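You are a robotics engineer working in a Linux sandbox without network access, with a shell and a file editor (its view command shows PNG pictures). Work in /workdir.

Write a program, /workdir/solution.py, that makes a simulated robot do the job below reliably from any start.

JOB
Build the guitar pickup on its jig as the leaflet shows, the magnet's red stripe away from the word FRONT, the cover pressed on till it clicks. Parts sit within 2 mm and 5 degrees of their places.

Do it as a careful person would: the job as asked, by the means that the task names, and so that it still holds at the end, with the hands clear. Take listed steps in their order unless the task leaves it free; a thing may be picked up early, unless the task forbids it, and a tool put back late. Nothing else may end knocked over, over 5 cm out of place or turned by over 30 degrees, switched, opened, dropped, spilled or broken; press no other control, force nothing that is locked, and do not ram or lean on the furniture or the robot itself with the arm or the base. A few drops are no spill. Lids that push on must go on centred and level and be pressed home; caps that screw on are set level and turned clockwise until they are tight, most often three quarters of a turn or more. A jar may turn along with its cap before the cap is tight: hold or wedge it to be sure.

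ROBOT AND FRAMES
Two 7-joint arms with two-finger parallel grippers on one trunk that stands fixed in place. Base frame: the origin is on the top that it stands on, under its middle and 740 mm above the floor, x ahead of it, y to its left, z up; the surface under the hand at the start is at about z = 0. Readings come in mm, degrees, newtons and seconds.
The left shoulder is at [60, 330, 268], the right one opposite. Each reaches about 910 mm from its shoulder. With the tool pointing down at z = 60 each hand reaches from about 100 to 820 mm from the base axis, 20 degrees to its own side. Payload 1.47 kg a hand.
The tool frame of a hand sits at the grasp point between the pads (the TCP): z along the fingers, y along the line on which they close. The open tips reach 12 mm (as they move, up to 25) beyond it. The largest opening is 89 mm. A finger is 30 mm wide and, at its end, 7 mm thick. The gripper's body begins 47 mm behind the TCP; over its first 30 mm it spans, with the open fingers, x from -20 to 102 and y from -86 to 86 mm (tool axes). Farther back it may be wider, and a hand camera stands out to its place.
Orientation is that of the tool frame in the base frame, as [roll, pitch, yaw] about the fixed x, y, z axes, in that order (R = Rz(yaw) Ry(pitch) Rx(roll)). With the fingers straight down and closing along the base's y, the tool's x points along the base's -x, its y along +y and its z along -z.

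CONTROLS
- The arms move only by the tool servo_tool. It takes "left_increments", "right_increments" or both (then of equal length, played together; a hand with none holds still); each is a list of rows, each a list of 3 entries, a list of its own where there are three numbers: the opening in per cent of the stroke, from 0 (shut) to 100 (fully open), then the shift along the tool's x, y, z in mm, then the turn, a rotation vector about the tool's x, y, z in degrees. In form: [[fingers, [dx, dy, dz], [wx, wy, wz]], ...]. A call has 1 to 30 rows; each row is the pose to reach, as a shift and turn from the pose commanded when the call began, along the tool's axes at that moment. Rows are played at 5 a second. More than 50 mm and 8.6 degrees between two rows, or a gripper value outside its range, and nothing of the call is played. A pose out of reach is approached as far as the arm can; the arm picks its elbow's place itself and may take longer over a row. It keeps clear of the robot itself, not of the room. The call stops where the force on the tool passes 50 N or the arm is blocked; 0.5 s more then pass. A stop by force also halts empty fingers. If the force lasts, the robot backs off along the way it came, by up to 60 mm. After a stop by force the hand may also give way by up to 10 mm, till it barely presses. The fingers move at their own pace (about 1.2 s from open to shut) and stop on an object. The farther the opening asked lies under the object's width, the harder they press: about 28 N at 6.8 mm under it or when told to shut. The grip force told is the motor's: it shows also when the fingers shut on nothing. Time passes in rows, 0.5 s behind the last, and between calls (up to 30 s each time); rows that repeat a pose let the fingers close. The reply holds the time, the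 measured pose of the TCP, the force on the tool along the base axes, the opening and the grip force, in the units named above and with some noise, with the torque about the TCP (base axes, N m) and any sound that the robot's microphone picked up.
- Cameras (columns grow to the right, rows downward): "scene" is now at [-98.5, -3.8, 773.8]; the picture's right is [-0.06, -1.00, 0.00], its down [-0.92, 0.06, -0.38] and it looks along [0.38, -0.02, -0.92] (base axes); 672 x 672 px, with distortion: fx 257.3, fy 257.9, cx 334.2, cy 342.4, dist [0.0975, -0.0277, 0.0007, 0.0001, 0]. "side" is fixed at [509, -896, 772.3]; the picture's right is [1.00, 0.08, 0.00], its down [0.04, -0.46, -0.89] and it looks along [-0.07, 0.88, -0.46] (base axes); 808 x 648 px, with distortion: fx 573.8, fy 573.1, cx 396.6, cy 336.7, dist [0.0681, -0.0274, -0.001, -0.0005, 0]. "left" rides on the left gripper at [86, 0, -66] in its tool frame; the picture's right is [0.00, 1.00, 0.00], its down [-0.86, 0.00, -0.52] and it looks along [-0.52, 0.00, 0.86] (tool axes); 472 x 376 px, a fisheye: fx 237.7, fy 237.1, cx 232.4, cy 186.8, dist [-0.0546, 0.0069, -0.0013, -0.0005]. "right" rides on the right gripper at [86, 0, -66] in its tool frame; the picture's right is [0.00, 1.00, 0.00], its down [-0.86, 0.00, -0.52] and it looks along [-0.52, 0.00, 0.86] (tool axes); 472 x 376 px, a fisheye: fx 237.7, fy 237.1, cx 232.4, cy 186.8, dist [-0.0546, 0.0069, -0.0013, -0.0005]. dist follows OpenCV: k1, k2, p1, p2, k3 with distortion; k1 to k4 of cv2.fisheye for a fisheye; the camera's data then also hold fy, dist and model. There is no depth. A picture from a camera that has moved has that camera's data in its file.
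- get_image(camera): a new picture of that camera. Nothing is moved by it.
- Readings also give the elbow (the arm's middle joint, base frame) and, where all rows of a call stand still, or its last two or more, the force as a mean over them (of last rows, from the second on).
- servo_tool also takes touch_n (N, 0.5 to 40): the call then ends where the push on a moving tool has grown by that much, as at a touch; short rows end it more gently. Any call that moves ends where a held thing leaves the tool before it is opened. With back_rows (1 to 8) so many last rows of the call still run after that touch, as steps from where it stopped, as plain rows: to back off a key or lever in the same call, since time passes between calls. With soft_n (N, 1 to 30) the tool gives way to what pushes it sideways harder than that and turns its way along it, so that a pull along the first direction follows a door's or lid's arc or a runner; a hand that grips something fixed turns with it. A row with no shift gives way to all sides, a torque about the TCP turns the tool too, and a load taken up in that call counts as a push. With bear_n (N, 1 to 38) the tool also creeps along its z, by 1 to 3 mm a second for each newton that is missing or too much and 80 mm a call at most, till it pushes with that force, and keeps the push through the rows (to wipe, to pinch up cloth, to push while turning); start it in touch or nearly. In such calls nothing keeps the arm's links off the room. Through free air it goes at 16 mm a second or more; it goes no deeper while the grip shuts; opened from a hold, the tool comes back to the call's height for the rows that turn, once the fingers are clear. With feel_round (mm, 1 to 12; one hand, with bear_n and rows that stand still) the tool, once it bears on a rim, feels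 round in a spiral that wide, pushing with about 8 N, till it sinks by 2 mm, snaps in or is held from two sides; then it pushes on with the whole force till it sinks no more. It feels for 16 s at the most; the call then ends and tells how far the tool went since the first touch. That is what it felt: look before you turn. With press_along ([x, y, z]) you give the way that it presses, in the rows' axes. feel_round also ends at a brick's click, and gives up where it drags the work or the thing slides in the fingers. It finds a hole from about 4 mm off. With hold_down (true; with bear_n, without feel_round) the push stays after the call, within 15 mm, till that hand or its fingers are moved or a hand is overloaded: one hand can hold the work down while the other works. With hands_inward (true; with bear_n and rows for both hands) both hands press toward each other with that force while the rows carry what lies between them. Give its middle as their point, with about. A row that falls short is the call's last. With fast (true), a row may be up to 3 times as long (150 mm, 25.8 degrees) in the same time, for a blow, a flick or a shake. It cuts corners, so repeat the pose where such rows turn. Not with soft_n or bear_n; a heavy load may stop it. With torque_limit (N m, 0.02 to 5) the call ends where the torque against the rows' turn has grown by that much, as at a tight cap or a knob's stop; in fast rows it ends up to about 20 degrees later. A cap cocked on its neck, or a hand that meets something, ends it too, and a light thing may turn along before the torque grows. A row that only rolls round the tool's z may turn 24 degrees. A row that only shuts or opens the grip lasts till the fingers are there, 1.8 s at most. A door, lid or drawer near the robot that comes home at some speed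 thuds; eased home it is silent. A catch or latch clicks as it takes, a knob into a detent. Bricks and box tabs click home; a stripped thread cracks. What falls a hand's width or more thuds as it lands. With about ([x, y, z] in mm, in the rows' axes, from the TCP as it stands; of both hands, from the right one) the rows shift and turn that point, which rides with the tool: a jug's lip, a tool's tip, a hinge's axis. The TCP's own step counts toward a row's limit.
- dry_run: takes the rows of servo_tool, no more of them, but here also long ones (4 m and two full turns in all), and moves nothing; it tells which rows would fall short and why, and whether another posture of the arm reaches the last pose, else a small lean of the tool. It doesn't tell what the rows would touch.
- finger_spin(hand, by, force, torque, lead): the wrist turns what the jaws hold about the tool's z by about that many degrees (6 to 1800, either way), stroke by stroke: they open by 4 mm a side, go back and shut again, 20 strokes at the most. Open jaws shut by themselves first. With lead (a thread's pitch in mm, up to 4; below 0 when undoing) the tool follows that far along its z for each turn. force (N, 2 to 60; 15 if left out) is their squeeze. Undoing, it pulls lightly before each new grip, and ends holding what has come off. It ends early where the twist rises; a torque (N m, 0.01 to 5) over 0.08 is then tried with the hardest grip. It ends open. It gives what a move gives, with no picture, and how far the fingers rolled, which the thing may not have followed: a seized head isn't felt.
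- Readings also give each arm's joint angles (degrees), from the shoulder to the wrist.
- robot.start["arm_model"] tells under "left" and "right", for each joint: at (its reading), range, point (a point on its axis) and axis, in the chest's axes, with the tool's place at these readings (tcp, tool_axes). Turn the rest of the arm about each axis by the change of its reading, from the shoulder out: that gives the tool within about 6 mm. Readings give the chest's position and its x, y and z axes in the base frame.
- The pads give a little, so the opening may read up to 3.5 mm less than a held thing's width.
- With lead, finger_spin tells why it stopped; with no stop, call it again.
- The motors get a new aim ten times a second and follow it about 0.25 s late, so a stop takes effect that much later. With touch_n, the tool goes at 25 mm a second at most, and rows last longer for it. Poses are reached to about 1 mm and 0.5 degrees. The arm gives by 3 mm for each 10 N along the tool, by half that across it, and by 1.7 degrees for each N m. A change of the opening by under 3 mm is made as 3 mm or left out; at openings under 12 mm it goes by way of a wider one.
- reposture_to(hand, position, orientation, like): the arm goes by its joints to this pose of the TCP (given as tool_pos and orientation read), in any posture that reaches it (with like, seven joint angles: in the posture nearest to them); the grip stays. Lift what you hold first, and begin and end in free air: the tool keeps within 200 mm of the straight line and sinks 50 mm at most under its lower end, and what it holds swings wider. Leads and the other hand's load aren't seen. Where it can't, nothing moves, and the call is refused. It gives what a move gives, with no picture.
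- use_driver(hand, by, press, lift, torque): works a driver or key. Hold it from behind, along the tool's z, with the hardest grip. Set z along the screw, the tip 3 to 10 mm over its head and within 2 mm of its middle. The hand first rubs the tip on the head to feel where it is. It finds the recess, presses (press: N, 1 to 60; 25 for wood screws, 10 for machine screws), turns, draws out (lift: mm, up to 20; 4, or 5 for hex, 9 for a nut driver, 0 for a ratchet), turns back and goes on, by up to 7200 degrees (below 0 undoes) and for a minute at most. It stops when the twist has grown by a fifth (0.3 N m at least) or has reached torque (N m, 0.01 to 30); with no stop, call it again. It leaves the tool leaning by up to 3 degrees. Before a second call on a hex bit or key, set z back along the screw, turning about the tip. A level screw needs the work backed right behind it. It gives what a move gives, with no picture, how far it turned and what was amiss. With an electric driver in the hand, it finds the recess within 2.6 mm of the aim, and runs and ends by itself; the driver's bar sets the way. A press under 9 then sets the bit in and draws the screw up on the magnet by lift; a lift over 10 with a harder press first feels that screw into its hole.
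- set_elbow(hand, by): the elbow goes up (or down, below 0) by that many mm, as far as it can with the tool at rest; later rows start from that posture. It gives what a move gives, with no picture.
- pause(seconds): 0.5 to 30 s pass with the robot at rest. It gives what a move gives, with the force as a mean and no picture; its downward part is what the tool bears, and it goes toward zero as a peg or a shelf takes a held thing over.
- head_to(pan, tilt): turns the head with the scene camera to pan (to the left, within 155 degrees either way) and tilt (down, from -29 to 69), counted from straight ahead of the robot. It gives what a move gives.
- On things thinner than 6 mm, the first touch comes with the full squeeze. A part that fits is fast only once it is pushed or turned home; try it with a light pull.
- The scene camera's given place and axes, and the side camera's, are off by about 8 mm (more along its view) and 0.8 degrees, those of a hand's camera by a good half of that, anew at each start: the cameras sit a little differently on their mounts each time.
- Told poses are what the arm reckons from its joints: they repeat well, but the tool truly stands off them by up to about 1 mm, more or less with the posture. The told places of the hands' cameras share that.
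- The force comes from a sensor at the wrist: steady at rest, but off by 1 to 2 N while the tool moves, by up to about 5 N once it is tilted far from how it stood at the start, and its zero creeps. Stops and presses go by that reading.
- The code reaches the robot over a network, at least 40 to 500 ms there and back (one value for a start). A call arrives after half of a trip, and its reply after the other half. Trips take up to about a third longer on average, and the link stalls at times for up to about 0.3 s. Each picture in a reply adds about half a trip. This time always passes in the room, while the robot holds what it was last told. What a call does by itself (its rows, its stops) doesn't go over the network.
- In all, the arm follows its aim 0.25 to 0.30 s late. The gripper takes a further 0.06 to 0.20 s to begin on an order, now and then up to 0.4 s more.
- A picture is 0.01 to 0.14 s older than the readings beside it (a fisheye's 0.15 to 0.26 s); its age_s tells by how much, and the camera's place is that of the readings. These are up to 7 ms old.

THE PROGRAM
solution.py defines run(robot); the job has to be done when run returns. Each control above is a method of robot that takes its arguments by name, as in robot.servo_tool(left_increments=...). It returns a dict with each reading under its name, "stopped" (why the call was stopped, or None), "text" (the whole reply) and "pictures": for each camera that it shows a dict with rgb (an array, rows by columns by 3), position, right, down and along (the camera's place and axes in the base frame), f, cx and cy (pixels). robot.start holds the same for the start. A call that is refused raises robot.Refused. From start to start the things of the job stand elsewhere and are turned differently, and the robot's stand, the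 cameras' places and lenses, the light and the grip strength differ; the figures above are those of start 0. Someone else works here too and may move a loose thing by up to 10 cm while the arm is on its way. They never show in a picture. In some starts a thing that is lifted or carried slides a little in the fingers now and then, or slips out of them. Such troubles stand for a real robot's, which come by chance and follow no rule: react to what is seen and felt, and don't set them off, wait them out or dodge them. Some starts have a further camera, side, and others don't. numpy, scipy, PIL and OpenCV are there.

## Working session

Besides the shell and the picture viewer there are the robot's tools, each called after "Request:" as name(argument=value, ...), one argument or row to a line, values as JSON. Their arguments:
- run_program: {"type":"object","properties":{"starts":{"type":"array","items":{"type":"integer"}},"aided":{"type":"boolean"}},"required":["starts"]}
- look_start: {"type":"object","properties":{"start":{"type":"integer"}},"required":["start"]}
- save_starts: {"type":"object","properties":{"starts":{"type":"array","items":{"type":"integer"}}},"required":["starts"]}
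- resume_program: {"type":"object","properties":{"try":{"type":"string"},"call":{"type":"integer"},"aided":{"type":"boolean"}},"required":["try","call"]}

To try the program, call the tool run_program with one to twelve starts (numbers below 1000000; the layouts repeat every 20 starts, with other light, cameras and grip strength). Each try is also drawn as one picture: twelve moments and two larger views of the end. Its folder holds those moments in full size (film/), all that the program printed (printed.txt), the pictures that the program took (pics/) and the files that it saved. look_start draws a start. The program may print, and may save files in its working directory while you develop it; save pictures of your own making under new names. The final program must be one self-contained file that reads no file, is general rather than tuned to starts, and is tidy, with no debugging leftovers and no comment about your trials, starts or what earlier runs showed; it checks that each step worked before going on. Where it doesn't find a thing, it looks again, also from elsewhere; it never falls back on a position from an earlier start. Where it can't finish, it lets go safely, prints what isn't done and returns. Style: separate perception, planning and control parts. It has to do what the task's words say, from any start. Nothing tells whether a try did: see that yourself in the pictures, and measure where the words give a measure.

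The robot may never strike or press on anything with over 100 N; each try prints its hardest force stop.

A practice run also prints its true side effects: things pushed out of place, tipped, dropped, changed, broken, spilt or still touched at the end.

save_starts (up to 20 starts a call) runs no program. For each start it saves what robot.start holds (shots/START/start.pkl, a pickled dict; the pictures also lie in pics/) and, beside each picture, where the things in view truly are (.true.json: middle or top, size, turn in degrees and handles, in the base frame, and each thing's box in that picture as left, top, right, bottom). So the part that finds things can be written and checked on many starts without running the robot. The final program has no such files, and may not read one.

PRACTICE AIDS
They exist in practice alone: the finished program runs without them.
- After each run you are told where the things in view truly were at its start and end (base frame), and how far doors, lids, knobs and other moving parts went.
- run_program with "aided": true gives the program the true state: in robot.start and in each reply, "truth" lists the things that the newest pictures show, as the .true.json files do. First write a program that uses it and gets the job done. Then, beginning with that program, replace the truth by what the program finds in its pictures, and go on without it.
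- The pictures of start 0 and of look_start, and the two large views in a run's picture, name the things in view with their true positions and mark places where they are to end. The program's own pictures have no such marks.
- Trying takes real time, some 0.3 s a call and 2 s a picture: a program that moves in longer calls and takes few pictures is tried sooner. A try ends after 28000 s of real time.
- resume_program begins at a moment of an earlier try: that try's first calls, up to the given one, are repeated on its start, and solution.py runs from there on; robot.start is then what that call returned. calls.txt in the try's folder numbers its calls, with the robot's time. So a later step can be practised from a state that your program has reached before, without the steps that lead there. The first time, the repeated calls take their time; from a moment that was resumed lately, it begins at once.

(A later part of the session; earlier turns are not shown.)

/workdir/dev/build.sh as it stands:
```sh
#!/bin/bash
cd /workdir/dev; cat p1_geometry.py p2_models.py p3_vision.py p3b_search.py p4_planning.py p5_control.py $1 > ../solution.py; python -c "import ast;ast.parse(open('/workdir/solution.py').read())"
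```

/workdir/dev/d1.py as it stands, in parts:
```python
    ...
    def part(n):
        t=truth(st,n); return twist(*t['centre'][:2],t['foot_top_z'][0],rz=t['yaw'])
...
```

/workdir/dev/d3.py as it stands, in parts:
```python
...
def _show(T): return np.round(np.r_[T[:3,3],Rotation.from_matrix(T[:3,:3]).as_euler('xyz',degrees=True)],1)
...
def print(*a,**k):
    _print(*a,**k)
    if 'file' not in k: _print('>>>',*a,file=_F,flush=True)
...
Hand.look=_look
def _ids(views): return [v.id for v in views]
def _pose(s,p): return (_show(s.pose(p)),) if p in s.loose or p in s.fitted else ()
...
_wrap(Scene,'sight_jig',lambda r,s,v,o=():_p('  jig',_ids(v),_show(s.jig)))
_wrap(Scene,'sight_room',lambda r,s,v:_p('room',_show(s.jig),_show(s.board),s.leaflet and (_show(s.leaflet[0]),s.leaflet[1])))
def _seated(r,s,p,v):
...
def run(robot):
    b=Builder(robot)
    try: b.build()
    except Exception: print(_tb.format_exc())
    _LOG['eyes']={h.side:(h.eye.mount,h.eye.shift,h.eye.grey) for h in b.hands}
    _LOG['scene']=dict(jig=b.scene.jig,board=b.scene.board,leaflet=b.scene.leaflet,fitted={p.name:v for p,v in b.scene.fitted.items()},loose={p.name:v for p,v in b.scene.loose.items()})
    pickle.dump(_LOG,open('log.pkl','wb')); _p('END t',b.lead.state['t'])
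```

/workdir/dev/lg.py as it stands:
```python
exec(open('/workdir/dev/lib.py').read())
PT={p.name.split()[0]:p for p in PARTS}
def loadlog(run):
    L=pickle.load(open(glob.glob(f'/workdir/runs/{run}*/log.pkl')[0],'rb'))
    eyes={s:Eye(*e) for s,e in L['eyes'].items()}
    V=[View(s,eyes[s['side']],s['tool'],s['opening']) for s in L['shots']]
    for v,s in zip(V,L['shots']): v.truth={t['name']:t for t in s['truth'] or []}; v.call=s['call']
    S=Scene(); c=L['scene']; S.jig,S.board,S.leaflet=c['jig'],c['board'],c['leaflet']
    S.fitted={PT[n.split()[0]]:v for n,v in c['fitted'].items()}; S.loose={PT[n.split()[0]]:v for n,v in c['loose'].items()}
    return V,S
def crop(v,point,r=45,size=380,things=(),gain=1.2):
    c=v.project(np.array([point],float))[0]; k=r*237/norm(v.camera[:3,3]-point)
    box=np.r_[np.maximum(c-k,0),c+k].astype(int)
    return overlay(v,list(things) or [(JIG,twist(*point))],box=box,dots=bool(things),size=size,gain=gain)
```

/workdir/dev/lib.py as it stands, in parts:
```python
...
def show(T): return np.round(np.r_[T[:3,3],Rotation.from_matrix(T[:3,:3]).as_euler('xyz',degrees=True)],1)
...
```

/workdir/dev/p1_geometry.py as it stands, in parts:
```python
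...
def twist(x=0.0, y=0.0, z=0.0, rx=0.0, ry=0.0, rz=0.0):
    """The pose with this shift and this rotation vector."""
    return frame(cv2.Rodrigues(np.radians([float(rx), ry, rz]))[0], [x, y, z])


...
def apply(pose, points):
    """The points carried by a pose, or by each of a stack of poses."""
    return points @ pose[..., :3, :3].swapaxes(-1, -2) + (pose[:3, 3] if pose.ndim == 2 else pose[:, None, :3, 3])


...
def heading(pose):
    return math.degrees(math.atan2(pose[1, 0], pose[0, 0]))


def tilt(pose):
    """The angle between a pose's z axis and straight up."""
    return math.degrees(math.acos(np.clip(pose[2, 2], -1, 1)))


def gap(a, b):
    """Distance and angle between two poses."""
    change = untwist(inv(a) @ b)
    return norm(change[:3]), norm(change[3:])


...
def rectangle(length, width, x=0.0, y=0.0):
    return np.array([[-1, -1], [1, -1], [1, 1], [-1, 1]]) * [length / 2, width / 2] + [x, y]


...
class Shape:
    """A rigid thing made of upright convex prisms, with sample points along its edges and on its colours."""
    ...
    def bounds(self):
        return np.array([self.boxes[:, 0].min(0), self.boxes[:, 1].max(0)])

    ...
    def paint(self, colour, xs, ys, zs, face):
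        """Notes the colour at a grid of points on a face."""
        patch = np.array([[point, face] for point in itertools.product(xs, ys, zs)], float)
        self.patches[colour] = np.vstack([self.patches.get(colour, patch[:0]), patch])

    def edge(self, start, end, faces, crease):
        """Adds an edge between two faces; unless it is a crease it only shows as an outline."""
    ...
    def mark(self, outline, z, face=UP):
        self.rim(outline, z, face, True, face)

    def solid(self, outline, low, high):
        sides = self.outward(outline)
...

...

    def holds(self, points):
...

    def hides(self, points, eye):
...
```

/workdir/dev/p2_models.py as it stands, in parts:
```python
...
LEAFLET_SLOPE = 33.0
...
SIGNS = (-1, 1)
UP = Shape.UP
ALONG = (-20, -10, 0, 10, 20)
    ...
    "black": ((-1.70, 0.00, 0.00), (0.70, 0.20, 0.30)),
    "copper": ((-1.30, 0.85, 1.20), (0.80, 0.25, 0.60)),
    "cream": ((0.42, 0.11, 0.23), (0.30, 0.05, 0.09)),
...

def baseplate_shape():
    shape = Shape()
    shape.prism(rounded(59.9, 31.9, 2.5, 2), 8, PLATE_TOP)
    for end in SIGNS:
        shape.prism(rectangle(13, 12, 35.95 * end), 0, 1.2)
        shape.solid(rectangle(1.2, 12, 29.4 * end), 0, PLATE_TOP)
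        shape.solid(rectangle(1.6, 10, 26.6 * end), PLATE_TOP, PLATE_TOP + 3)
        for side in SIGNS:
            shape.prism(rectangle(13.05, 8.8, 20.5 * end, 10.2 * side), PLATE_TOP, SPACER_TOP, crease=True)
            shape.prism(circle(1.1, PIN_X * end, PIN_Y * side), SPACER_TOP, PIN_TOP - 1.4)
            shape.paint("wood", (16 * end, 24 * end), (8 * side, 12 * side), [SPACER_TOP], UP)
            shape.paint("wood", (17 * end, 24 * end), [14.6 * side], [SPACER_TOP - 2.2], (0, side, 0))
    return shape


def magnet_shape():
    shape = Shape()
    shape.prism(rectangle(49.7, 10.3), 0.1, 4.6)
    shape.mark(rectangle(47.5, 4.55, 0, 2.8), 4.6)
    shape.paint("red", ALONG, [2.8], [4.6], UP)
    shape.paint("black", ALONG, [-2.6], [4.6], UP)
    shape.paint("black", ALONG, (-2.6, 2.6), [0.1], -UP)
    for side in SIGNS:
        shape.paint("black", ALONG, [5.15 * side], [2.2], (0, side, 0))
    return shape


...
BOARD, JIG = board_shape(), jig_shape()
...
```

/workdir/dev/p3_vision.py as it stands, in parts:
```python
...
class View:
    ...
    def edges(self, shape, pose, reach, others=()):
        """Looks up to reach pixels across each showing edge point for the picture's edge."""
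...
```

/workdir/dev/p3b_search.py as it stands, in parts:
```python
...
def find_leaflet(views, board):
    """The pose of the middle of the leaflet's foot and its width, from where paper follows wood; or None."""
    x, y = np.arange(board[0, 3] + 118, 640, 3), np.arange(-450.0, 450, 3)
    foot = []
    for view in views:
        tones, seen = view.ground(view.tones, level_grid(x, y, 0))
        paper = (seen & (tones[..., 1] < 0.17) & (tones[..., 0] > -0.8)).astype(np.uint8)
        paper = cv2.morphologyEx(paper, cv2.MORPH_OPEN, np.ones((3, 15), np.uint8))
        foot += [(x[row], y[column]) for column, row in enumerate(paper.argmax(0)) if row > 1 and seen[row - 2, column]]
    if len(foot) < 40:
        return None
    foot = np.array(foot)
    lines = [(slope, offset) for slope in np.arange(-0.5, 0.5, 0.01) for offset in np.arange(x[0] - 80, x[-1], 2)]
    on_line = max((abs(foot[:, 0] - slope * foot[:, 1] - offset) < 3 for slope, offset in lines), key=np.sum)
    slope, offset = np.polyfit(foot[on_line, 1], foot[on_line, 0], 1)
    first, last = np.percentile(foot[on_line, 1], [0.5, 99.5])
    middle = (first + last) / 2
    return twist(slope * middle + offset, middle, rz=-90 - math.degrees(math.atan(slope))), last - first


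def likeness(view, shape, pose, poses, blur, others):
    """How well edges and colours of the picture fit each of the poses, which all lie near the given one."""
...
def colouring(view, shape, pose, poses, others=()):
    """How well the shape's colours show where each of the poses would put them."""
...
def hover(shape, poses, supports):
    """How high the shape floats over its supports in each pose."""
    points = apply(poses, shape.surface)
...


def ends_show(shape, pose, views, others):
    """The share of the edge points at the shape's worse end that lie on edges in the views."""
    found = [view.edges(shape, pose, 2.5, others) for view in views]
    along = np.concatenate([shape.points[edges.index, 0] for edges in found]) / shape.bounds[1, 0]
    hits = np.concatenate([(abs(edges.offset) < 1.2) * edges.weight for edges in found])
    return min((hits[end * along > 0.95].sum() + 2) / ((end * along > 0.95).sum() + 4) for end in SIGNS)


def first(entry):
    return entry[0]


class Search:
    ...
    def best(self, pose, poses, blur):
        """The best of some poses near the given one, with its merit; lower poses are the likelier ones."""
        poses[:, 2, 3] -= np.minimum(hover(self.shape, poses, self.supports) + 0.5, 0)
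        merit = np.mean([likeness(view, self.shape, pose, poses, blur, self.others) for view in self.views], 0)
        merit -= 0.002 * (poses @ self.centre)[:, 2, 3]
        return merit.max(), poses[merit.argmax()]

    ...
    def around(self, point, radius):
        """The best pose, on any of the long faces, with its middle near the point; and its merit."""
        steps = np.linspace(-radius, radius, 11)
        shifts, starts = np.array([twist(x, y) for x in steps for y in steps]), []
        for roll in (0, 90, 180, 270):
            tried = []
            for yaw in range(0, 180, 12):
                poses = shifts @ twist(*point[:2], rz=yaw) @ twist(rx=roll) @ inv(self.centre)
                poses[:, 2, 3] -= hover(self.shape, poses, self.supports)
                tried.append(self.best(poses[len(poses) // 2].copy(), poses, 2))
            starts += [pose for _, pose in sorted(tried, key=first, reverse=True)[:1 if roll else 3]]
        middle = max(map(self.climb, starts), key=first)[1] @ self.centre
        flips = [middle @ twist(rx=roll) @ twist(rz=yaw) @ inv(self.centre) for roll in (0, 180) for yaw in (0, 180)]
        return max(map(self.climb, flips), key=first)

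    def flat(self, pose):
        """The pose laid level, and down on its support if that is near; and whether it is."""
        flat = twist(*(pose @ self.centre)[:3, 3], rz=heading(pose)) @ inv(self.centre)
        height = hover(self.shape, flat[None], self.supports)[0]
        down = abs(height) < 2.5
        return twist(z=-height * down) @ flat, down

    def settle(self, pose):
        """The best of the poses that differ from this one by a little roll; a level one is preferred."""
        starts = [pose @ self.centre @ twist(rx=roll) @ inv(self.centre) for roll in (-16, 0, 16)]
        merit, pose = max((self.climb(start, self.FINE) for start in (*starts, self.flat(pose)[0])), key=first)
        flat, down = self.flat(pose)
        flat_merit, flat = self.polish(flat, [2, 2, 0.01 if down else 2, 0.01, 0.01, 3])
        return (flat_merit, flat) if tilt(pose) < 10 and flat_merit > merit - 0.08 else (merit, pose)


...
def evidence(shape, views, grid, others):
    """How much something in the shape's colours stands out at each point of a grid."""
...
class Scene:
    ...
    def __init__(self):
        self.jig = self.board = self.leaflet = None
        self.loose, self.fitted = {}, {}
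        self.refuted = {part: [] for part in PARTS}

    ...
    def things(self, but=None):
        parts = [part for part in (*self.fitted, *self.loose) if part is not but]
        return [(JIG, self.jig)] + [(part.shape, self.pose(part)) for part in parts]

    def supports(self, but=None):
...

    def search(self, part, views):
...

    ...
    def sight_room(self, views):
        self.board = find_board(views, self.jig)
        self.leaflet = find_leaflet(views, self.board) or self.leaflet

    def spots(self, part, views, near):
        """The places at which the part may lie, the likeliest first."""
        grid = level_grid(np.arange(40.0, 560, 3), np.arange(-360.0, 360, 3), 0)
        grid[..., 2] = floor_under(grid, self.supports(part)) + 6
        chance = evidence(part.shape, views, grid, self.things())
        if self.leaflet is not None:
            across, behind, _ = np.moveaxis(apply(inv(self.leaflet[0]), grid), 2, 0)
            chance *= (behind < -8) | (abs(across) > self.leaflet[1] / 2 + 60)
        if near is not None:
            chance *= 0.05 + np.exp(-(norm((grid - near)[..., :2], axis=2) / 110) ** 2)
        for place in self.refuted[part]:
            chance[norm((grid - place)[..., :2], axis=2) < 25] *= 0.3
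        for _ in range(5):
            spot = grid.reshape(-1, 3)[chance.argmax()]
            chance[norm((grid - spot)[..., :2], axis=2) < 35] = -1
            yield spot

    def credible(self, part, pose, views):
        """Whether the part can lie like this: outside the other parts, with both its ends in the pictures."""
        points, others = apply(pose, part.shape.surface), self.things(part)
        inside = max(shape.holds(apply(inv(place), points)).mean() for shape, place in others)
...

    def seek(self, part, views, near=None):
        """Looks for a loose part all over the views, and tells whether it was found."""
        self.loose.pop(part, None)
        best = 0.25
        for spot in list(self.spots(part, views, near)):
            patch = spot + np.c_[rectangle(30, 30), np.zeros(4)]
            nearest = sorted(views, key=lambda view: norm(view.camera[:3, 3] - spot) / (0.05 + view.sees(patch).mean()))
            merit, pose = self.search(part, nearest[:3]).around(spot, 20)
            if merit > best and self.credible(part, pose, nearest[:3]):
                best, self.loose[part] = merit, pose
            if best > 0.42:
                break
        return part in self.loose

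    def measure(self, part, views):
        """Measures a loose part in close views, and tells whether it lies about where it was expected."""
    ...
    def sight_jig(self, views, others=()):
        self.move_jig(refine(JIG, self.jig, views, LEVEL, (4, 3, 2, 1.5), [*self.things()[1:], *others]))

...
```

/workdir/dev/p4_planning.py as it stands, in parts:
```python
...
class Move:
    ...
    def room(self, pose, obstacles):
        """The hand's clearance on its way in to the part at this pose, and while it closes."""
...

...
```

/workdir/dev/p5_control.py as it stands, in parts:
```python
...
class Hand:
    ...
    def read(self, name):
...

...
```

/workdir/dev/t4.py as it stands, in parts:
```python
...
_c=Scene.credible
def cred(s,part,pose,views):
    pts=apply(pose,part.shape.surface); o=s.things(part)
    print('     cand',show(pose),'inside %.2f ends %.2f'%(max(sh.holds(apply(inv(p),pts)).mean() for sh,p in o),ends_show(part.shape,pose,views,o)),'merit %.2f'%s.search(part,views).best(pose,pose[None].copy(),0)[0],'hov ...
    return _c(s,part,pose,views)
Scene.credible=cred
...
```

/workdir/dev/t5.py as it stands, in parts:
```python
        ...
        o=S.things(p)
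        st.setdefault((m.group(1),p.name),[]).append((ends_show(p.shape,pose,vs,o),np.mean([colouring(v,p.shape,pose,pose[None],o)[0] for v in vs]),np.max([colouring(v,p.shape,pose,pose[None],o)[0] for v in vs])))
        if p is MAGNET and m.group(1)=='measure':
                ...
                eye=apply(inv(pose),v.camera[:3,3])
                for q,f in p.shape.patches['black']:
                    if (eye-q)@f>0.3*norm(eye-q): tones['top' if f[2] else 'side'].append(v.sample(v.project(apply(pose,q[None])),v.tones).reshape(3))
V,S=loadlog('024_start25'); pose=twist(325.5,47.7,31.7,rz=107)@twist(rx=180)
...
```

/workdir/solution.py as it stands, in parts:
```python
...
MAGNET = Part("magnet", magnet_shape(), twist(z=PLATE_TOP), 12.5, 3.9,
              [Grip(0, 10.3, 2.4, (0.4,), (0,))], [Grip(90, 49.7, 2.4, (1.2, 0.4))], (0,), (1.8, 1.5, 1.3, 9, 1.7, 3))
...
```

```bash
cd /workdir/dev; python - <<'E'
def sub(f,a,b):
    s=open(f).read(); assert s.count(a)==1,(f,a); open(f,'w').write(s.replace(a,b))
f='p2_models.py'
sub(f,'''    "copper":''','''    "ferrite": ((-1.10, -0.01, -0.09), (0.55, 0.10, 0.12)),
    "copper":''')
sub(f,'''    shape.mark(rectangle(47.5, 4.55, 0, 2.8), 4.6)
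''','''    shape.edge(np.array([-23.7, 0.5, 4.6]), np.array([23.7, 0.5, 4.6]), [UP, UP], True)
''')
sub(f,'''    shape.paint("black", ALONG, [-2.6], [4.6], UP)
    shape.paint("black", ALONG, (-2.6, 2.6), [0.1], -UP)
    for side in SIGNS:
        shape.paint("black", ALONG, [5.15 * side]''','''    shape.paint("ferrite", ALONG, [-2.6], [4.6], UP)
    shape.paint("ferrite", ALONG, (-2.6, 2.6), [0.1], -UP)
    for side in SIGNS:
        shape.paint("ferrite", ALONG, [5.15 * side]''')
sub(f,'''def baseplate_shape():''','''def leaflet_shape(width):
    shape = Shape()
    shape.solid(rectangle(width + 30, 40, 0, 14), -20, 320)
    return shape


def baseplate_shape():''')
f='p3b_search.py'
sub(f,'''"""The pose of the middle of the leaflet's foot and its width, from where paper follows wood; or None."""''','''"""The leaflet's shape and pose, from the line where paper follows wood; or None."""''')
sub(f,'''    first, last = np.percentile(foot[on_line, 1], [0.5, 99.5])
    middle = (first + last) / 2
    return twist(slope * middle + offset, middle, rz=-90 - math.degrees(math.atan(slope))), last - first
''','''    right, left = np.percentile(foot[on_line, 1], [0.5, 99.5])
    middle = (right + left) / 2
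    pose = twist(slope * middle + offset, middle, rz=-90 - math.degrees(math.atan(slope)))
    return leaflet_shape(left - right), pose @ twist(rx=-LEAFLET_SLOPE)
''')
s=open(f).read()
a=s.index('def ends_show('); b=s.index('def first(')
s=s[:a]+s[b:]
open(f,'w').write(s)
sub(f,'''        chance = evidence(part.shape, views, grid, self.things())
        if self.leaflet is not None:
            across, behind, _ = np.moveaxis(apply(inv(self.leaflet[0]), grid), 2, 0)
            chance *= (behind < -8) | (abs(across) > self.leaflet[1] / 2 + 60)
''','''        chance = evidence(part.shape, views, grid, self.things())
''')
sub(f,'''        return [(JIG, self.jig)] + [(part.shape, self.pose(part)) for part in parts]
''','''        return [(JIG, self.jig), *self.room, *((part.shape, self.pose(part)) for part in parts)]
''')
sub(f,'''        self.jig = self.board = self.leaflet = None
        self.loose, self.fitted = {}, {}
''','''        self.jig = self.board = None
        self.room, self.loose, self.fitted = [], {}, {}
''')
sub(f,'''        self.leaflet = find_leaflet(views, self.board) or self.leaflet
''','''        leaflet = find_leaflet(views, self.board)
        self.room = [leaflet] if leaflet else self.room
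''')
sub(f,'''        """Whether the part can lie like this: outside the other parts, with both its ends in the pictures."""
        points, others = apply(pose, part.shape.surface), self.things(part)
        inside = max(shape.holds(apply(inv(place), points)).mean() for shape, place in others)
        return inside < 0.2 and ends_show(part.shape, pose, views, others) > 0.3
''','''        """Whether the part can lie like this: outside the other parts, with its colours in the pictures."""
        points, others = apply(pose, part.shape.surface), self.things(part)
        inside = max(shape.holds(apply(inv(place), points)).mean() for shape, place in others if shape in SHAPES)
        return inside < 0.2 and max(colouring(view, part.shape, pose, pose[None], others) for view in views) > 0.14
''')
sub(f,'''inside = max(shape.holds(apply(inv(place), points)).mean() for shape, place in others if shape in SHAPES)''','''inside = max(shape.holds(apply(inv(place), points)).mean() for shape, place in others)''')
sub(f,'''        """The best of some poses near the given one, with its merit; lower poses are the likelier ones."""
        poses[:, 2, 3] -= np.minimum(hover(self.shape, poses, self.supports) + 0.5, 0)
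        merit = np.mean([likeness(view, self.shape, pose, poses, blur, self.others) for view in self.views], 0)
        merit -= 0.002 * (poses @ self.centre)[:, 2, 3]
''','''        """The best of some poses near the given one, with its merit; low and resting poses are the likelier ones."""
        height = hover(self.shape, poses, self.supports)
        poses[:, 2, 3] -= np.minimum(height + 0.5, 0)
        merit = np.mean([likeness(view, self.shape, pose, poses, blur, self.others) for view in self.views], 0)
        merit -= 0.002 * (poses @ self.centre)[:, 2, 3] + 0.02 * np.clip(height - 1.5, 0, 4)
''')
sub(f,'''        """The pose laid level, and down on its support if that is near; and whether it is."""
        flat = twist(*(pose @ self.centre)[:3, 3], rz=heading(pose)) @ inv(self.centre)
''','''        """The pose laid level on its nearest face, and down on its support if that is near; and whether it is."""
        level = twist(*(pose @ self.centre)[:3, 3], rz=heading(pose))
        flat = level @ twist(rx=90 * round(roll(pose) / 90)) @ inv(self.centre)
''')
sub(f,'''        starts = [pose @ self.centre @ twist(rx=roll) @ inv(self.centre) for roll in (-16, 0, 16)]
''','''        starts = [pose @ self.centre @ twist(rx=turn) @ inv(self.centre) for turn in (-16, 0, 16)]
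''')
sub(f,'''        return (flat_merit, flat) if tilt(pose) < 10 and flat_merit''','''        return (flat_merit, flat) if gap(pose, flat)[1] < 10 and flat_merit''')
sub(f,'''        for roll in (0, 90, 180, 270):''','''        for face in (0, 90, 180, 270):''')
sub(f,'''twist(rx=roll) @ inv(self.centre)
                poses[:, 2, 3]''','''twist(rx=face) @ inv(self.centre)
                poses[:, 2, 3]''')
sub(f,'''[:1 if roll else 3]''','''[:1 if face else 3]''')
sub(f,'''twist(rx=roll) @ twist(rz=yaw) @ inv(self.centre) for roll in (0, 180)''','''twist(rx=face) @ twist(rz=yaw) @ inv(self.centre) for face in (0, 180)''')
sub(f,'''[*self.things()[1:], *others]''','''[*self.things()[1:], *others]''')
sub('p1_geometry.py','''def tilt(pose):''','''def roll(pose):
    return math.degrees(math.atan2(pose[2, 1], pose[2, 2]))


def tilt(pose):''')
sub('lg.py',"S.jig,S.board,S.leaflet=c['jig'],c['board'],c['leaflet']","S.jig,S.board=c['jig'],c['board']; lf=c['leaflet']\n    if lf is not None: S.room=[(leaflet_shape(lf[1]),lf[0]@twist(rx=-LEAFLET_SLOPE))]")
sub('d3.py',"leaflet=b.scene.leaflet,","leaflet=_leaf(b.scene),")
sub('d3.py',"s.leaflet and (_show(s.leaflet[0]),s.leaflet[1])","s.room and (_show(_leaf(s)[0]),_leaf(s)[1])")
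sub('d3.py',"def _ids(views)","def _leaf(s): return (s.room[0][1]@twist(rx=LEAFLET_SLOPE),2*s.room[0][0].bounds[1,0]-30) if s.room else None\ndef _ids(views)")
s=open('t4.py').read().replace(" ends %.2f'%(","'%(").replace(",ends_show(part.shape,pose,views,o))",")").replace("np.mean([colouring","np.max([colouring"); open('t4.py','w').write(s)
s=open('t5.py').read().replace("ends_show(p.shape,pose,vs,o)","0").replace("patches['black']","patches['ferrite']"); open('t5.py','w').write(s)
E
export OMP_NUM_THREADS=1 OPENBLAS_NUM_THREADS=1; python t4.py & python t5.py | tail -10 > /tmp/o5; wait; cat /tmp/o5
```

```text
[30, 31] [array([328.,  45.]), array([340.,  12.]), array([316.,  78.]), array([337., -24.]), array([304.,  18.])]
     cand [ 326.2   47.6   32.7 -160.3   -0.6  106.9] inside 0.00 merit 0.86 hover -0.5 col 0.87
  -> [ 326.2   47.6   32.7 -160.3   -0.6  106.9] 4.491085529327393
[48, 49] [array([ 388., -132.]), array([343., -48.]), array([343., -12.]), array([331., -81.]), array([ 400., -165.])]
     cand [ 367.8 -139.6   15.8   83.3    0.    89.3] inside 0.07 merit 0.50 hover 1.7 col 0.66
  -> [ 367.8 -139.6   15.8   83.3    0.    89.3] 3.951291561126709
[60, 61] [array([ 400., -207.]), array([334., -69.]), array([301., -81.]), array([340., -33.]), array([340.,   3.])]
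     cand [ 375.6 -225.7    7.8  -96.7   -6.3    0.7] inside 0.00 merit 0.47 hover -0.5 col -0.00
     cand [342.7 -49.4  11.9  39.3   0.7 -90.8] inside 0.00 merit 0.72 hover -0.5 col 0.36
  -> [342.7 -49.4  11.9  39.3   0.7 -90.8] 6.999667644500732
[64, 65] [array([403., 180.]), array([403.,  42.]), array([532.,  99.]), array([520., 132.]), array([544.,  66.])]
     cand [413.8 163.6  12.7  53.9  -5.8 -85.4] inside 0.00 merit 0.44 hover 6.4 col -0.00
     cand [412.8  28.4  13.6 -51.5  -9.4  82.9] inside 0.00 merit 0.61 hover -0.5 col 0.00
  -> False 13.333551406860352
[68, 69] [array([340.,  36.]), array([346.,   0.]), array([316.,  63.]), array([349., -36.]), array([400., -57.])]
     cand [343.6  20.2  13.4  40.8  -4.2 -84.9] inside 0.00 merit 0.58 hover -0.5 col 0.42
  -> [343.6  20.2  13.4  40.8  -4.2 -84.9] 3.7853586673736572
[72, 73] [array([310.,  60.]), array([340.,  39.]), array([343., -45.]), array([559.,  63.]), array([559.,  27.])]
     cand [329.7  47.2  36.5 136.   26.9 129. ] inside 0.00 merit 0.31 hover -0.5 col 0.55
     cand [343.6  22.4  12.2 -41.9  -0.9  88. ] inside 0.00 merit 0.55 hover -0.5 col 0.44
  -> [343.6  22.4  12.2 -41.9  -0.9  88. ] 6.23266339302063
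measure [32, 33]
  -> False
measure [38, 39]
     cand [411.8 -85.7   8.8  37.1  -0.2 -90.3] inside 0.00 merit 0.63 hover 5.6 col 0.00
  -> False
measure [41, 42]
  -> False
measure [44, 45]
     cand [ 411.4 -108.1    6.5 -119.1    0.    89.6] inside 0.00 merit 0.37 hover -0.2 col 0.00
  -> False
measure [28, 29]
     cand [325.5  47.7  31.6 180.   -0.  -73. ] inside 0.00 merit 0.89 hover 0.0 col 0.82
  -> True
('measure', 'baseplate') 46 ends [0. 0. 0.] col [0.28 0.3  0.42] max [0.28 0.37 0.55]
('measure', 'black bobbin') 18 ends [0. 0. 0.] col [0.31 0.37 0.5 ] max [0.36 0.4  0.55]
('measure', 'cover') 16 ends [0. 0. 0.] col [0.31 0.38 0.5 ] max [0.41 0.46 0.57]
('measure', 'cream bobbin') 23 ends [0. 0. 0.] col [0.25 0.53 0.74] max [0.41 0.64 0.76]
('measure', 'magnet') 37 ends [0. 0. 0.] col [0.29 0.33 0.45] max [0.31 0.4  0.55]
('seek', 'baseplate') 23 ends [0. 0. 0.] col [0.31 0.39 0.46] max [0.38 0.52 0.66]
('seek', 'black bobbin') 24 ends [0. 0. 0.] col [0.15 0.29 0.46] max [0.2  0.38 0.57]
('seek', 'cover') 21 ends [0. 0. 0.] col [0.24 0.25 0.34] max [0.31 0.32 0.45]
('seek', 'cream bobbin') 21 ends [0. 0. 0.] col [0.17 0.4  0.63] max [0.29 0.49 0.73]
('seek', 'magnet') 20 ends [0. 0. 0.] col [0.3  0.37 0.5 ] max [0.47 0.54 0.72]
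```

```bash
cd /workdir/dev; python - <<'E'
def sub(f,a,b):
    s=open(f).read(); assert s.count(a)==1,(f,a); open(f,'w').write(s.replace(a,b))
f='p3b_search.py'
sub('p1_geometry.py','''    def holds(self, points):
        """Which of the points, given in the shape's own frame, lie well inside it."""
        return np.any([(points @ normals.T < offsets - 1).all(1) for normals, offsets in self.solids], 0)
''','''    def holds(self, point, margin):
        """Whether a point, given in the shape's own frame, lies within a margin of it."""
        return any((normals @ point < offsets + margin).all() for normals, offsets in self.solids)
''')
sub(f,'''def first(entry):''','''def ends_show(shape, pose, views, others):
    """The share of the edge points at the shape's worse end that lie on edges in the views."""
    found = [view.edges(shape, pose, 2.5, others) for view in views]
    along = np.concatenate([shape.points[edges.index, 0] for edges in found]) / shape.bounds[1, 0]
    hits = np.concatenate([(abs(edges.offset) < 1.2) * edges.weight for edges in found])
    return min((hits[end * along > 0.95].sum() + 2) / ((end * along > 0.95).sum() + 4) for end in SIGNS)


def first(entry):''')
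s=open(f).read()
a=s.index('    def credible('); b=s.index('    def seek(')
s=s[:a]+'''    def credible(self, part, pose, views):
        """Whether it is the part that shows at this pose, and not a shadow or the side of another part."""
        middle, others = apply(pose, part.shape.middle), self.things(part)
        if any(other.shape.holds(apply(inv(at), middle), 1) for other, at in self.loose.items() if other is not part):
            return False
        if part is MAGNET and ends_show(part.shape, pose, views, others) < 0.42:
            return False
        return max(colouring(view, part.shape, pose, pose[None], others) for view in views) > 0.14

'''+s[b:]
open(f,'w').write(s)
s=open('t4.py').read()
a=s.index("    print('     cand'"); b=s.index("    return _c")
s=s[:a]+"""    print('     cand',show(pose),'ends %.2f'%ends_show(part.shape,pose,views,o),'merit %.2f'%s.search(part,views).best(pose,pose[None].copy(),0)[0],'hover %.1f'%hover(part.shape,pose[None],s.supports(part))[0],'col %.2f'%np.max([colouring(v,part.shape,pose,pose[None],o)[0] for v in views]),_c(s,part,pose,views))
"""+s[b:]
s+='''
for run,idl,p in (('025_start33',[(25,26),(27,28),(35,36),(41,42)],twist(247,45,55,rz=-83)),('025_start30',[(27,28),(29,30),(31,32)],twist(294,-10,54,rz=-90))):
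    V,S=loadlog(run)
    for ids in idl:
        S.loose[MAGNET]=p; print('measure',run,ids); print('  ->',S.measure(MAGNET,[V[i] for i in ids]))
'''
open('t4.py','w').write(s)
E
export OMP_NUM_THREADS=1 OPENBLAS_NUM_THREADS=1; python t4.py
```

```text
[30, 31] [array([328.,  45.]), array([340.,  12.]), array([316.,  78.]), array([337., -24.]), array([304.,  18.])]
     cand [ 326.2   47.6   32.7 -160.3   -0.6  106.9] ends 0.90 merit 0.86 hover -0.5 col 0.87 [ True]
  -> [ 326.2   47.6   32.7 -160.3   -0.6  106.9] 4.650505781173706
[48, 49] [array([ 388., -132.]), array([343., -48.]), array([343., -12.]), array([331., -81.]), array([ 400., -165.])]
     cand [ 367.8 -139.6   15.8   83.3    0.    89.3] ends 0.74 merit 0.50 hover 1.7 col 0.66 False
     cand [339.5 -38.9  21.6  90.6  -0.5 -90. ] ends 0.50 merit 0.50 hover 7.2 col 0.51 [ True]
  -> [339.5 -38.9  21.6  90.6  -0.5 -90. ] 7.847163677215576
[60, 61] [array([ 400., -207.]), array([334., -72.]), array([301., -84.]), array([340., -36.]), array([ 559., -174.])]
     cand [ 375.6 -225.7    7.8  -96.7   -6.3    0.7] ends 0.57 merit 0.47 hover -0.5 col -0.00 [False]
     cand [342.7 -49.4  11.9  39.3   0.7 -90.8] ends 0.44 merit 0.72 hover -0.5 col 0.36 [ True]
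  -> [342.7 -49.4  11.9  39.3   0.7 -90.8] 8.005592823028564
[64, 65] [array([403., 180.]), array([403.,  42.]), array([532.,  99.]), array([520., 132.]), array([544.,  66.])]
     cand [413.8 163.6  12.7  53.9  -5.8 -85.4] ends 0.40 merit 0.44 hover 6.4 col -0.00 False
     cand [412.8  28.4  13.6 -51.5  -9.4  82.9] ends 0.43 merit 0.61 hover -0.5 col 0.00 [False]
  -> False 14.309704065322876
[68, 69] [array([340.,  36.]), array([346.,   0.]), array([316.,  63.]), array([349., -36.]), array([400., -57.])]
     cand [343.6  20.2  13.4  40.8  -4.2 -84.9] ends 0.33 merit 0.58 hover -0.5 col 0.42 False
     cand [343.1  -0.2  11.7 -35.    0.9  90.1] ends 0.18 merit 0.66 hover -0.5 col 0.44 False
     cand [ 325.    47.6   32.2 -169.    -1.5  -71.8] ends 0.93 merit 0.58 hover -0.5 col 0.56 [ True]
  -> [ 325.    47.6   32.2 -169.    -1.5  -71.8] 10.771539449691772
[72, 73] [array([337.,  42.]), array([343., -45.]), array([559.,  63.]), array([559.,  27.]), array([559.,  99.])]
     cand [329.7  47.2  36.5 136.   26.9 129. ] ends 0.67 merit 0.31 hover -0.5 col 0.55 [ True]
     cand [343.6  22.4  12.2 -41.9  -0.9  88. ] ends 0.31 merit 0.55 hover -0.5 col 0.44 False
     cand [342.1 -34.2  12.2  38.2  -1.4 -89.5] ends 0.19 merit 0.59 hover -0.5 col 0.41 False
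  -> [329.7  47.2  36.5 136.   26.9 129. ] 13.79226279258728
measure [32, 33]
  -> False
measure [38, 39]
     cand [411.8 -85.7   8.8  37.1  -0.2 -90.3] ends 0.52 merit 0.63 hover 5.6 col 0.00 [False]
  -> False
measure [41, 42]
  -> False
measure [44, 45]
     cand [ 411.4 -108.1    6.5 -119.1    0.    89.6] ends 0.19 merit 0.37 hover -0.2 col 0.00 False
  -> False
measure [28, 29]
     cand [325.5  47.7  31.6 180.   -0.  -73. ] ends 0.93 merit 0.89 hover 0.0 col 0.82 [ True]
  -> True
measure 025_start33 (25, 26)
     cand [248.   51.8  40.8   4.7   7.3 -71.1] ends 0.89 merit 0.96 hover 1.0 col 0.54 [ True]
  -> True
measure 025_start33 (27, 28)
     cand [248.1  51.9  40.2   3.1   8.  -70.7] ends 0.81 merit 0.99 hover 0.3 col 0.50 [ True]
  -> True
measure 025_start33 (35, 36)
     cand [247.8  51.9  41.1   1.6   8.1 -70.5] ends 0.77 merit 0.98 hover 1.3 col 0.48 [ True]
  -> True
measure 025_start33 (41, 42)
     cand [248.2  51.8  41.4   8.2   6.8 -71.4] ends 0.81 merit 0.91 hover 1.6 col 0.30 [ True]
  -> True
measure 025_start30 (27, 28)
     cand [294.8 -10.6  36.2  -0.   -0.  -88.6] ends 0.81 merit 0.99 hover 0.0 col 0.76 [ True]
  -> True
measure 025_start30 (29, 30)
     cand [294.7 -10.5  36.2  -0.   -0.  -88.9] ends 0.81 merit 0.93 hover 0.0 col 0.74 [ True]
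  -> True
measure 025_start30 (31, 32)
     cand [294.5 -10.4  36.2   0.    0.  -89.1] ends 0.79 merit 0.95 hover 0.0 col 0.71 [ True]
  -> True
```

```bash
cd /workdir/dev; ls -la; wc -l p*.py; cat p1_geometry.py
```

```text
total 664
drwxr-xr-x 3 agent agent   4096 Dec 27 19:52 .
drwxr-xr-x 8 agent agent   4096 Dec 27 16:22 ..
-rw-r--r-- 1 agent agent   4927 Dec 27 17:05 ba.py
-rwxr-xr-x 1 agent agent    208 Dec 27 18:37 build.sh
-rw-r--r-- 1 agent agent  13238 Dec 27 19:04 cal.pkl
-rw-r--r-- 1 agent agent    627 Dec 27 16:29 cal4.pkl
-rw-r--r-- 1 agent agent    685 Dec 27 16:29 cal4b.pkl
-rw-r--r-- 1 agent agent 292618 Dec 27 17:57 colours.pkl
-rw-r--r-- 1 agent agent   2691 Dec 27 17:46 d1.py
-rw-r--r-- 1 agent agent   1274 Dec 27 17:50 d2.py
-rw-r--r-- 1 agent agent   4420 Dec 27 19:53 d3.py
-rw-r--r-- 1 agent agent   1552 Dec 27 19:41 d4.py
-rw-r--r-- 1 agent agent    966 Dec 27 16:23 e1.py
-rw-r--r-- 1 agent agent   1159 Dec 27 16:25 e2.py
-rw-r--r-- 1 agent agent   1523 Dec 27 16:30 e3.py
-rw-r--r-- 1 agent agent   1319 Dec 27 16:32 e4.py
-rw-r--r-- 1 agent agent   2553 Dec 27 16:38 e5.py
-rw-r--r-- 1 agent agent   3591 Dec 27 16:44 e6.py
-rw-r--r-- 1 agent agent   4562 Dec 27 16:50 e7.py
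-rw-r--r-- 1 agent agent   2963 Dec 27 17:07 e8.py
-rw-r--r-- 1 agent agent   3451 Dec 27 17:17 e9.py
-rw-r--r-- 1 agent agent    970 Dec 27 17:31 fk.py
-rw-r--r-- 1 agent agent    993 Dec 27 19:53 lg.py
-rw-r--r-- 1 agent agent   2784 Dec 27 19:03 lib.py
-rw-r--r-- 1 agent agent   2230 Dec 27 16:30 lib0.py
-rw-r--r-- 1 agent agent    760 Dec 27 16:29 m1.py
-rw-r--r-- 1 agent agent   1121 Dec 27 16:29 m2.py
-rw-r--r-- 1 agent agent   3580 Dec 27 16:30 m3.py
-rw-r--r-- 1 agent agent   1734 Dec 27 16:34 m4.py
-rw-r--r-- 1 agent agent    898 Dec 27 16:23 mont.py
drwxr-xr-x 2 agent agent   4096 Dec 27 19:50 old2
-rw-r--r-- 1 agent agent   7086 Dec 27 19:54 p1_geometry.py
-rw-r--r-- 1 agent agent   8342 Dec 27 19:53 p2_models.py
-rw-r--r-- 1 agent agent   8846 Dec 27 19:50 p3_vision.py
-rw-r--r-- 1 agent agent  19136 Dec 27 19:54 p3b_search.py
-rw-r--r-- 1 agent agent  12736 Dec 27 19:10 p4_planning.py
-rw-r--r-- 1 agent agent  20071 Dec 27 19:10 p5_control.py
-rw-r--r-- 1 agent agent  15927 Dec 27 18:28 poses.pkl
-rw-r--r-- 1 agent agent   1231 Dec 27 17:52 q1.py
-rw-r--r-- 1 agent agent   3445 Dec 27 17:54 q2.py
-rw-r--r-- 1 agent agent    588 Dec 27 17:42 s1.py
-rw-r--r-- 1 agent agent   1224 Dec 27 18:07 s10.py
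-rw-r--r-- 1 agent agent   1340 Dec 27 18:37 s11.py
-rw-r--r-- 1 agent agent   1015 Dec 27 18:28 s12.py
-rw-r--r-- 1 agent agent    458 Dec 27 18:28 s13.py
-rw-r--r-- 1 agent agent    606 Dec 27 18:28 s14.py
-rw-r--r-- 1 agent agent    833 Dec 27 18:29 s15.py
-rw-r--r-- 1 agent agent    586 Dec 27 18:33 s16.py
-rw-r--r-- 1 agent agent    996 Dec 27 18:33 s17.py
-rw-r--r-- 1 agent agent    815 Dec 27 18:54 s18.py
-rw-r--r-- 1 agent agent   1037 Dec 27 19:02 s19.py
-rw-r--r-- 1 agent agent    379 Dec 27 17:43 s2.py
-rw-r--r-- 1 agent agent    609 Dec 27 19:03 s20.py
-rw-r--r-- 1 agent agent    209 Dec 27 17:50 s3.py
-rw-r--r-- 1 agent agent   1030 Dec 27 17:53 s4.py
-rw-r--r-- 1 agent agent   1134 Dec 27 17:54 s5.py
-rw-r--r-- 1 agent agent    408 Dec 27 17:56 s6.py
-rw-r--r-- 1 agent agent   2792 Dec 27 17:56 s7.py
-rw-r--r-- 1 agent agent    746 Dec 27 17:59 s8.py
-rw-r--r-- 1 agent agent   1520 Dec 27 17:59 s9.py
-rw-r--r-- 1 agent agent   1482 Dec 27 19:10 sm.py
-rw-r--r-- 1 agent agent    236 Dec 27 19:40 t1.py
-rw-r--r-- 1 agent agent    859 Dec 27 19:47 t2.py
-rw-r--r-- 1 agent agent   1003 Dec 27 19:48 t3.py
-rw-r--r-- 1 agent agent   1751 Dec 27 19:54 t4.py
-rw-r--r-- 1 agent agent   1888 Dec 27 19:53 t5.py
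-rw-r--r-- 1 agent agent   6986 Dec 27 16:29 vis.py
-rw-r--r-- 1 agent agent   4446 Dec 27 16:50 x_hand.py
  182 p1_geometry.py
  194 p2_models.py
  181 p3_vision.py
  368 p3b_search.py
  234 p4_planning.py
  431 p5_control.py
 1590 total
"""Builds a guitar pickup on its jig: baseplate, magnet, two bobbins and the cover.

The parts are found and measured by fitting their shapes to the edges in the pictures of the hand
cameras, which are calibrated on the jig. Lengths are in mm and angles in degrees; a pose is a 4 x 4 matrix.
"""
import itertools
import math
from dataclasses import dataclass, field, replace
from functools import cached_property

import cv2
import numpy as np
from numpy.linalg import inv, norm
from scipy.spatial.transform import Rotation


class Trouble(Exception):
    """A step did not go as planned."""


# ======================================================================================== geometry

def frame(rotation, position):
    pose = np.eye(4)
    pose[:3, :3], pose[:3, 3] = rotation, position
    return pose


def twist(x=0.0, y=0.0, z=0.0, rx=0.0, ry=0.0, rz=0.0):
    """The pose with this shift and this rotation vector."""
    return frame(cv2.Rodrigues(np.radians([float(rx), ry, rz]))[0], [x, y, z])


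def untwist(pose):
    return np.r_[pose[:3, 3], Rotation.from_matrix(pose[:3, :3]).as_rotvec(degrees=True)]


def apply(pose, points):
    """The points carried by a pose, or by each of a stack of poses."""
    return points @ pose[..., :3, :3].swapaxes(-1, -2) + (pose[:3, 3] if pose.ndim == 2 else pose[:, None, :3, 3])


def wrap(angle):
    return (angle + 180.0) % 360.0 - 180.0


def heading(pose):
    return math.degrees(math.atan2(pose[1, 0], pose[0, 0]))


def roll(pose):
    return math.degrees(math.atan2(pose[2, 1], pose[2, 2]))


def tilt(pose):
    """The angle between a pose's z axis and straight up."""
    return math.degrees(math.acos(np.clip(pose[2, 2], -1, 1)))


def gap(a, b):
    """Distance and angle between two poses."""
    change = untwist(inv(a) @ b)
    return norm(change[:3]), norm(change[3:])


def pointing_down(x, y, z, yaw):
    """The tool pose with the fingers straight down and the camera standing out towards yaw."""
    return twist(x, y, z, rz=yaw) @ twist(rx=180)


def corners(boxes):
    """The corner points of boxes that are each given by their lowest and highest corner."""
    return np.array([point for box in np.reshape(boxes, (-1, 2, 3)) for point in itertools.product(*box.T)])


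def level_grid(x, y, z):
    return np.stack(np.broadcast_arrays(x[:, None], y, float(z)), -1)


def rectangle(length, width, x=0.0, y=0.0):
    return np.array([[-1, -1], [1, -1], [1, 1], [-1, 1]]) * [length / 2, width / 2] + [x, y]


def rounded(length, width, radius, steps, x=0.0, y=0.0):
    centres = rectangle(length - 2 * radius, width - 2 * radius, x, y)
    angles = np.radians(180 + 90 * np.arange(4)[:, None] + np.linspace(0, 90, steps + 1))
    outline = (centres[:, None] + radius * np.stack([np.cos(angles), np.sin(angles)], -1)).reshape(-1, 2)
    return outline[norm(outline - np.roll(outline, 1, 0), axis=1) > 1e-6]


def circle(radius, x, y):
    return rounded(2 * radius, 2 * radius, radius, 2, x, y)


class Shape:
    """A rigid thing made of upright convex prisms, with sample points along its edges and on its colours."""

    UP = np.array([0.0, 0.0, 1.0])

    def __init__(self, spacing=1.2):
        self.spacing = spacing
        self.solids, self.boxes, self.patches = [], np.zeros((0, 2, 3)), {}
        self.points, self.tangents = np.zeros((0, 3)), np.zeros((0, 3))
        self.faces, self.crease = np.zeros((0, 2, 3)), np.zeros(0, bool)

    @property
    def bounds(self):
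        return np.array([self.boxes[:, 0].min(0), self.boxes[:, 1].max(0)])

    @property
    def middle(self):
        return self.bounds.mean(0)

    @cached_property
    def surface(self):
        return np.vstack([self.points[::3], *(patch[:, 0] for patch in self.patches.values())])

    def paint(self, colour, xs, ys, zs, face):
        """Notes the colour at a grid of points on a face."""
        patch = np.array([[point, face] for point in itertools.product(xs, ys, zs)], float)
        self.patches[colour] = np.vstack([self.patches.get(colour, patch[:0]), patch])

    def edge(self, start, end, faces, crease):
        """Adds an edge between two faces; unless it is a crease it only shows as an outline."""
        length = norm(end - start)
        count = max(1, round(length / self.spacing))
        along = (np.arange(count)[:, None] + 0.5) / count
        self.points = np.vstack([self.points, start + along * (end - start)])
        self.tangents = np.vstack([self.tangents, np.tile((end - start) / length, (count, 1))])
        self.faces = np.vstack([self.faces, np.tile(faces, (count, 1, 1))])
        self.crease = np.r_[self.crease, [crease] * count]

    @staticmethod
    def outward(outline):
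        step = np.roll(outline, -1, 0) - outline
        return np.c_[step[:, 1], -step[:, 0], np.zeros(len(step))] / norm(step, axis=1)[:, None]

    def rim(self, outline, z, face, crease=False, sides=None):
        sides = self.outward(outline) if sides is None else np.broadcast_to(sides, (len(outline), 3))
        for start, end, side in zip(outline, np.roll(outline, -1, 0), sides):
            self.edge(np.r_[start, z], np.r_[end, z], [face, side], crease)

    def mark(self, outline, z, face=UP):
        self.rim(outline, z, face, True, face)

    def solid(self, outline, low, high):
        sides = self.outward(outline)
        self.solids.append((np.vstack([sides, self.UP, -self.UP]), np.r_[(sides[:, :2] * outline).sum(1), high, -low]))
        self.boxes = np.vstack([self.boxes, [[[*outline.min(0), low], [*outline.max(0), high]]]])

    def prism(self, outline, low, high, crease=False):
        self.solid(outline, low, high)
        self.rim(outline, high, self.UP, crease)
        self.rim(outline, low, -self.UP, crease)
        if high - low > 3:
            self.uprights(outline, low, high)

    def uprights(self, outline, low, high):
        sides = self.outward(outline)
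        for corner, before, after in zip(outline, np.roll(sides, 1, 0), sides):
            self.edge(np.r_[corner, low + 0.7], np.r_[corner, high - 0.7], [before, after], False)

    def holds(self, point, margin):
        """Whether a point, given in the shape's own frame, lies within a margin of it."""
        return any((normals @ point < offsets + margin).all() for normals, offsets in self.solids)

    def hides(self, points, eye):
        """Which of the points this shape hides from the eye; all in the shape's own frame."""
        hidden = np.zeros(len(points), bool)
        for normals, offsets in self.solids:
            rate = (eye - points) @ normals.T
            cross = (offsets - 0.08 - points @ normals.T) / np.where(rate == 0, 1e-9, rate)
            hidden |= np.where(rate < 0, cross, 0).max(1) < np.where(rate >= 0, cross, 1).min(1)
        return hidden

    def showing(self, eye):
        """Which edge points show from the eye."""
        facing = ((eye - self.points)[:, None] * self.faces).sum(2) > 0
        shown = np.where(self.crease, facing.any(1), facing[:, 0] != facing[:, 1])
        shown[shown] = ~self.hides(self.points[shown], eye)
        return shown
```

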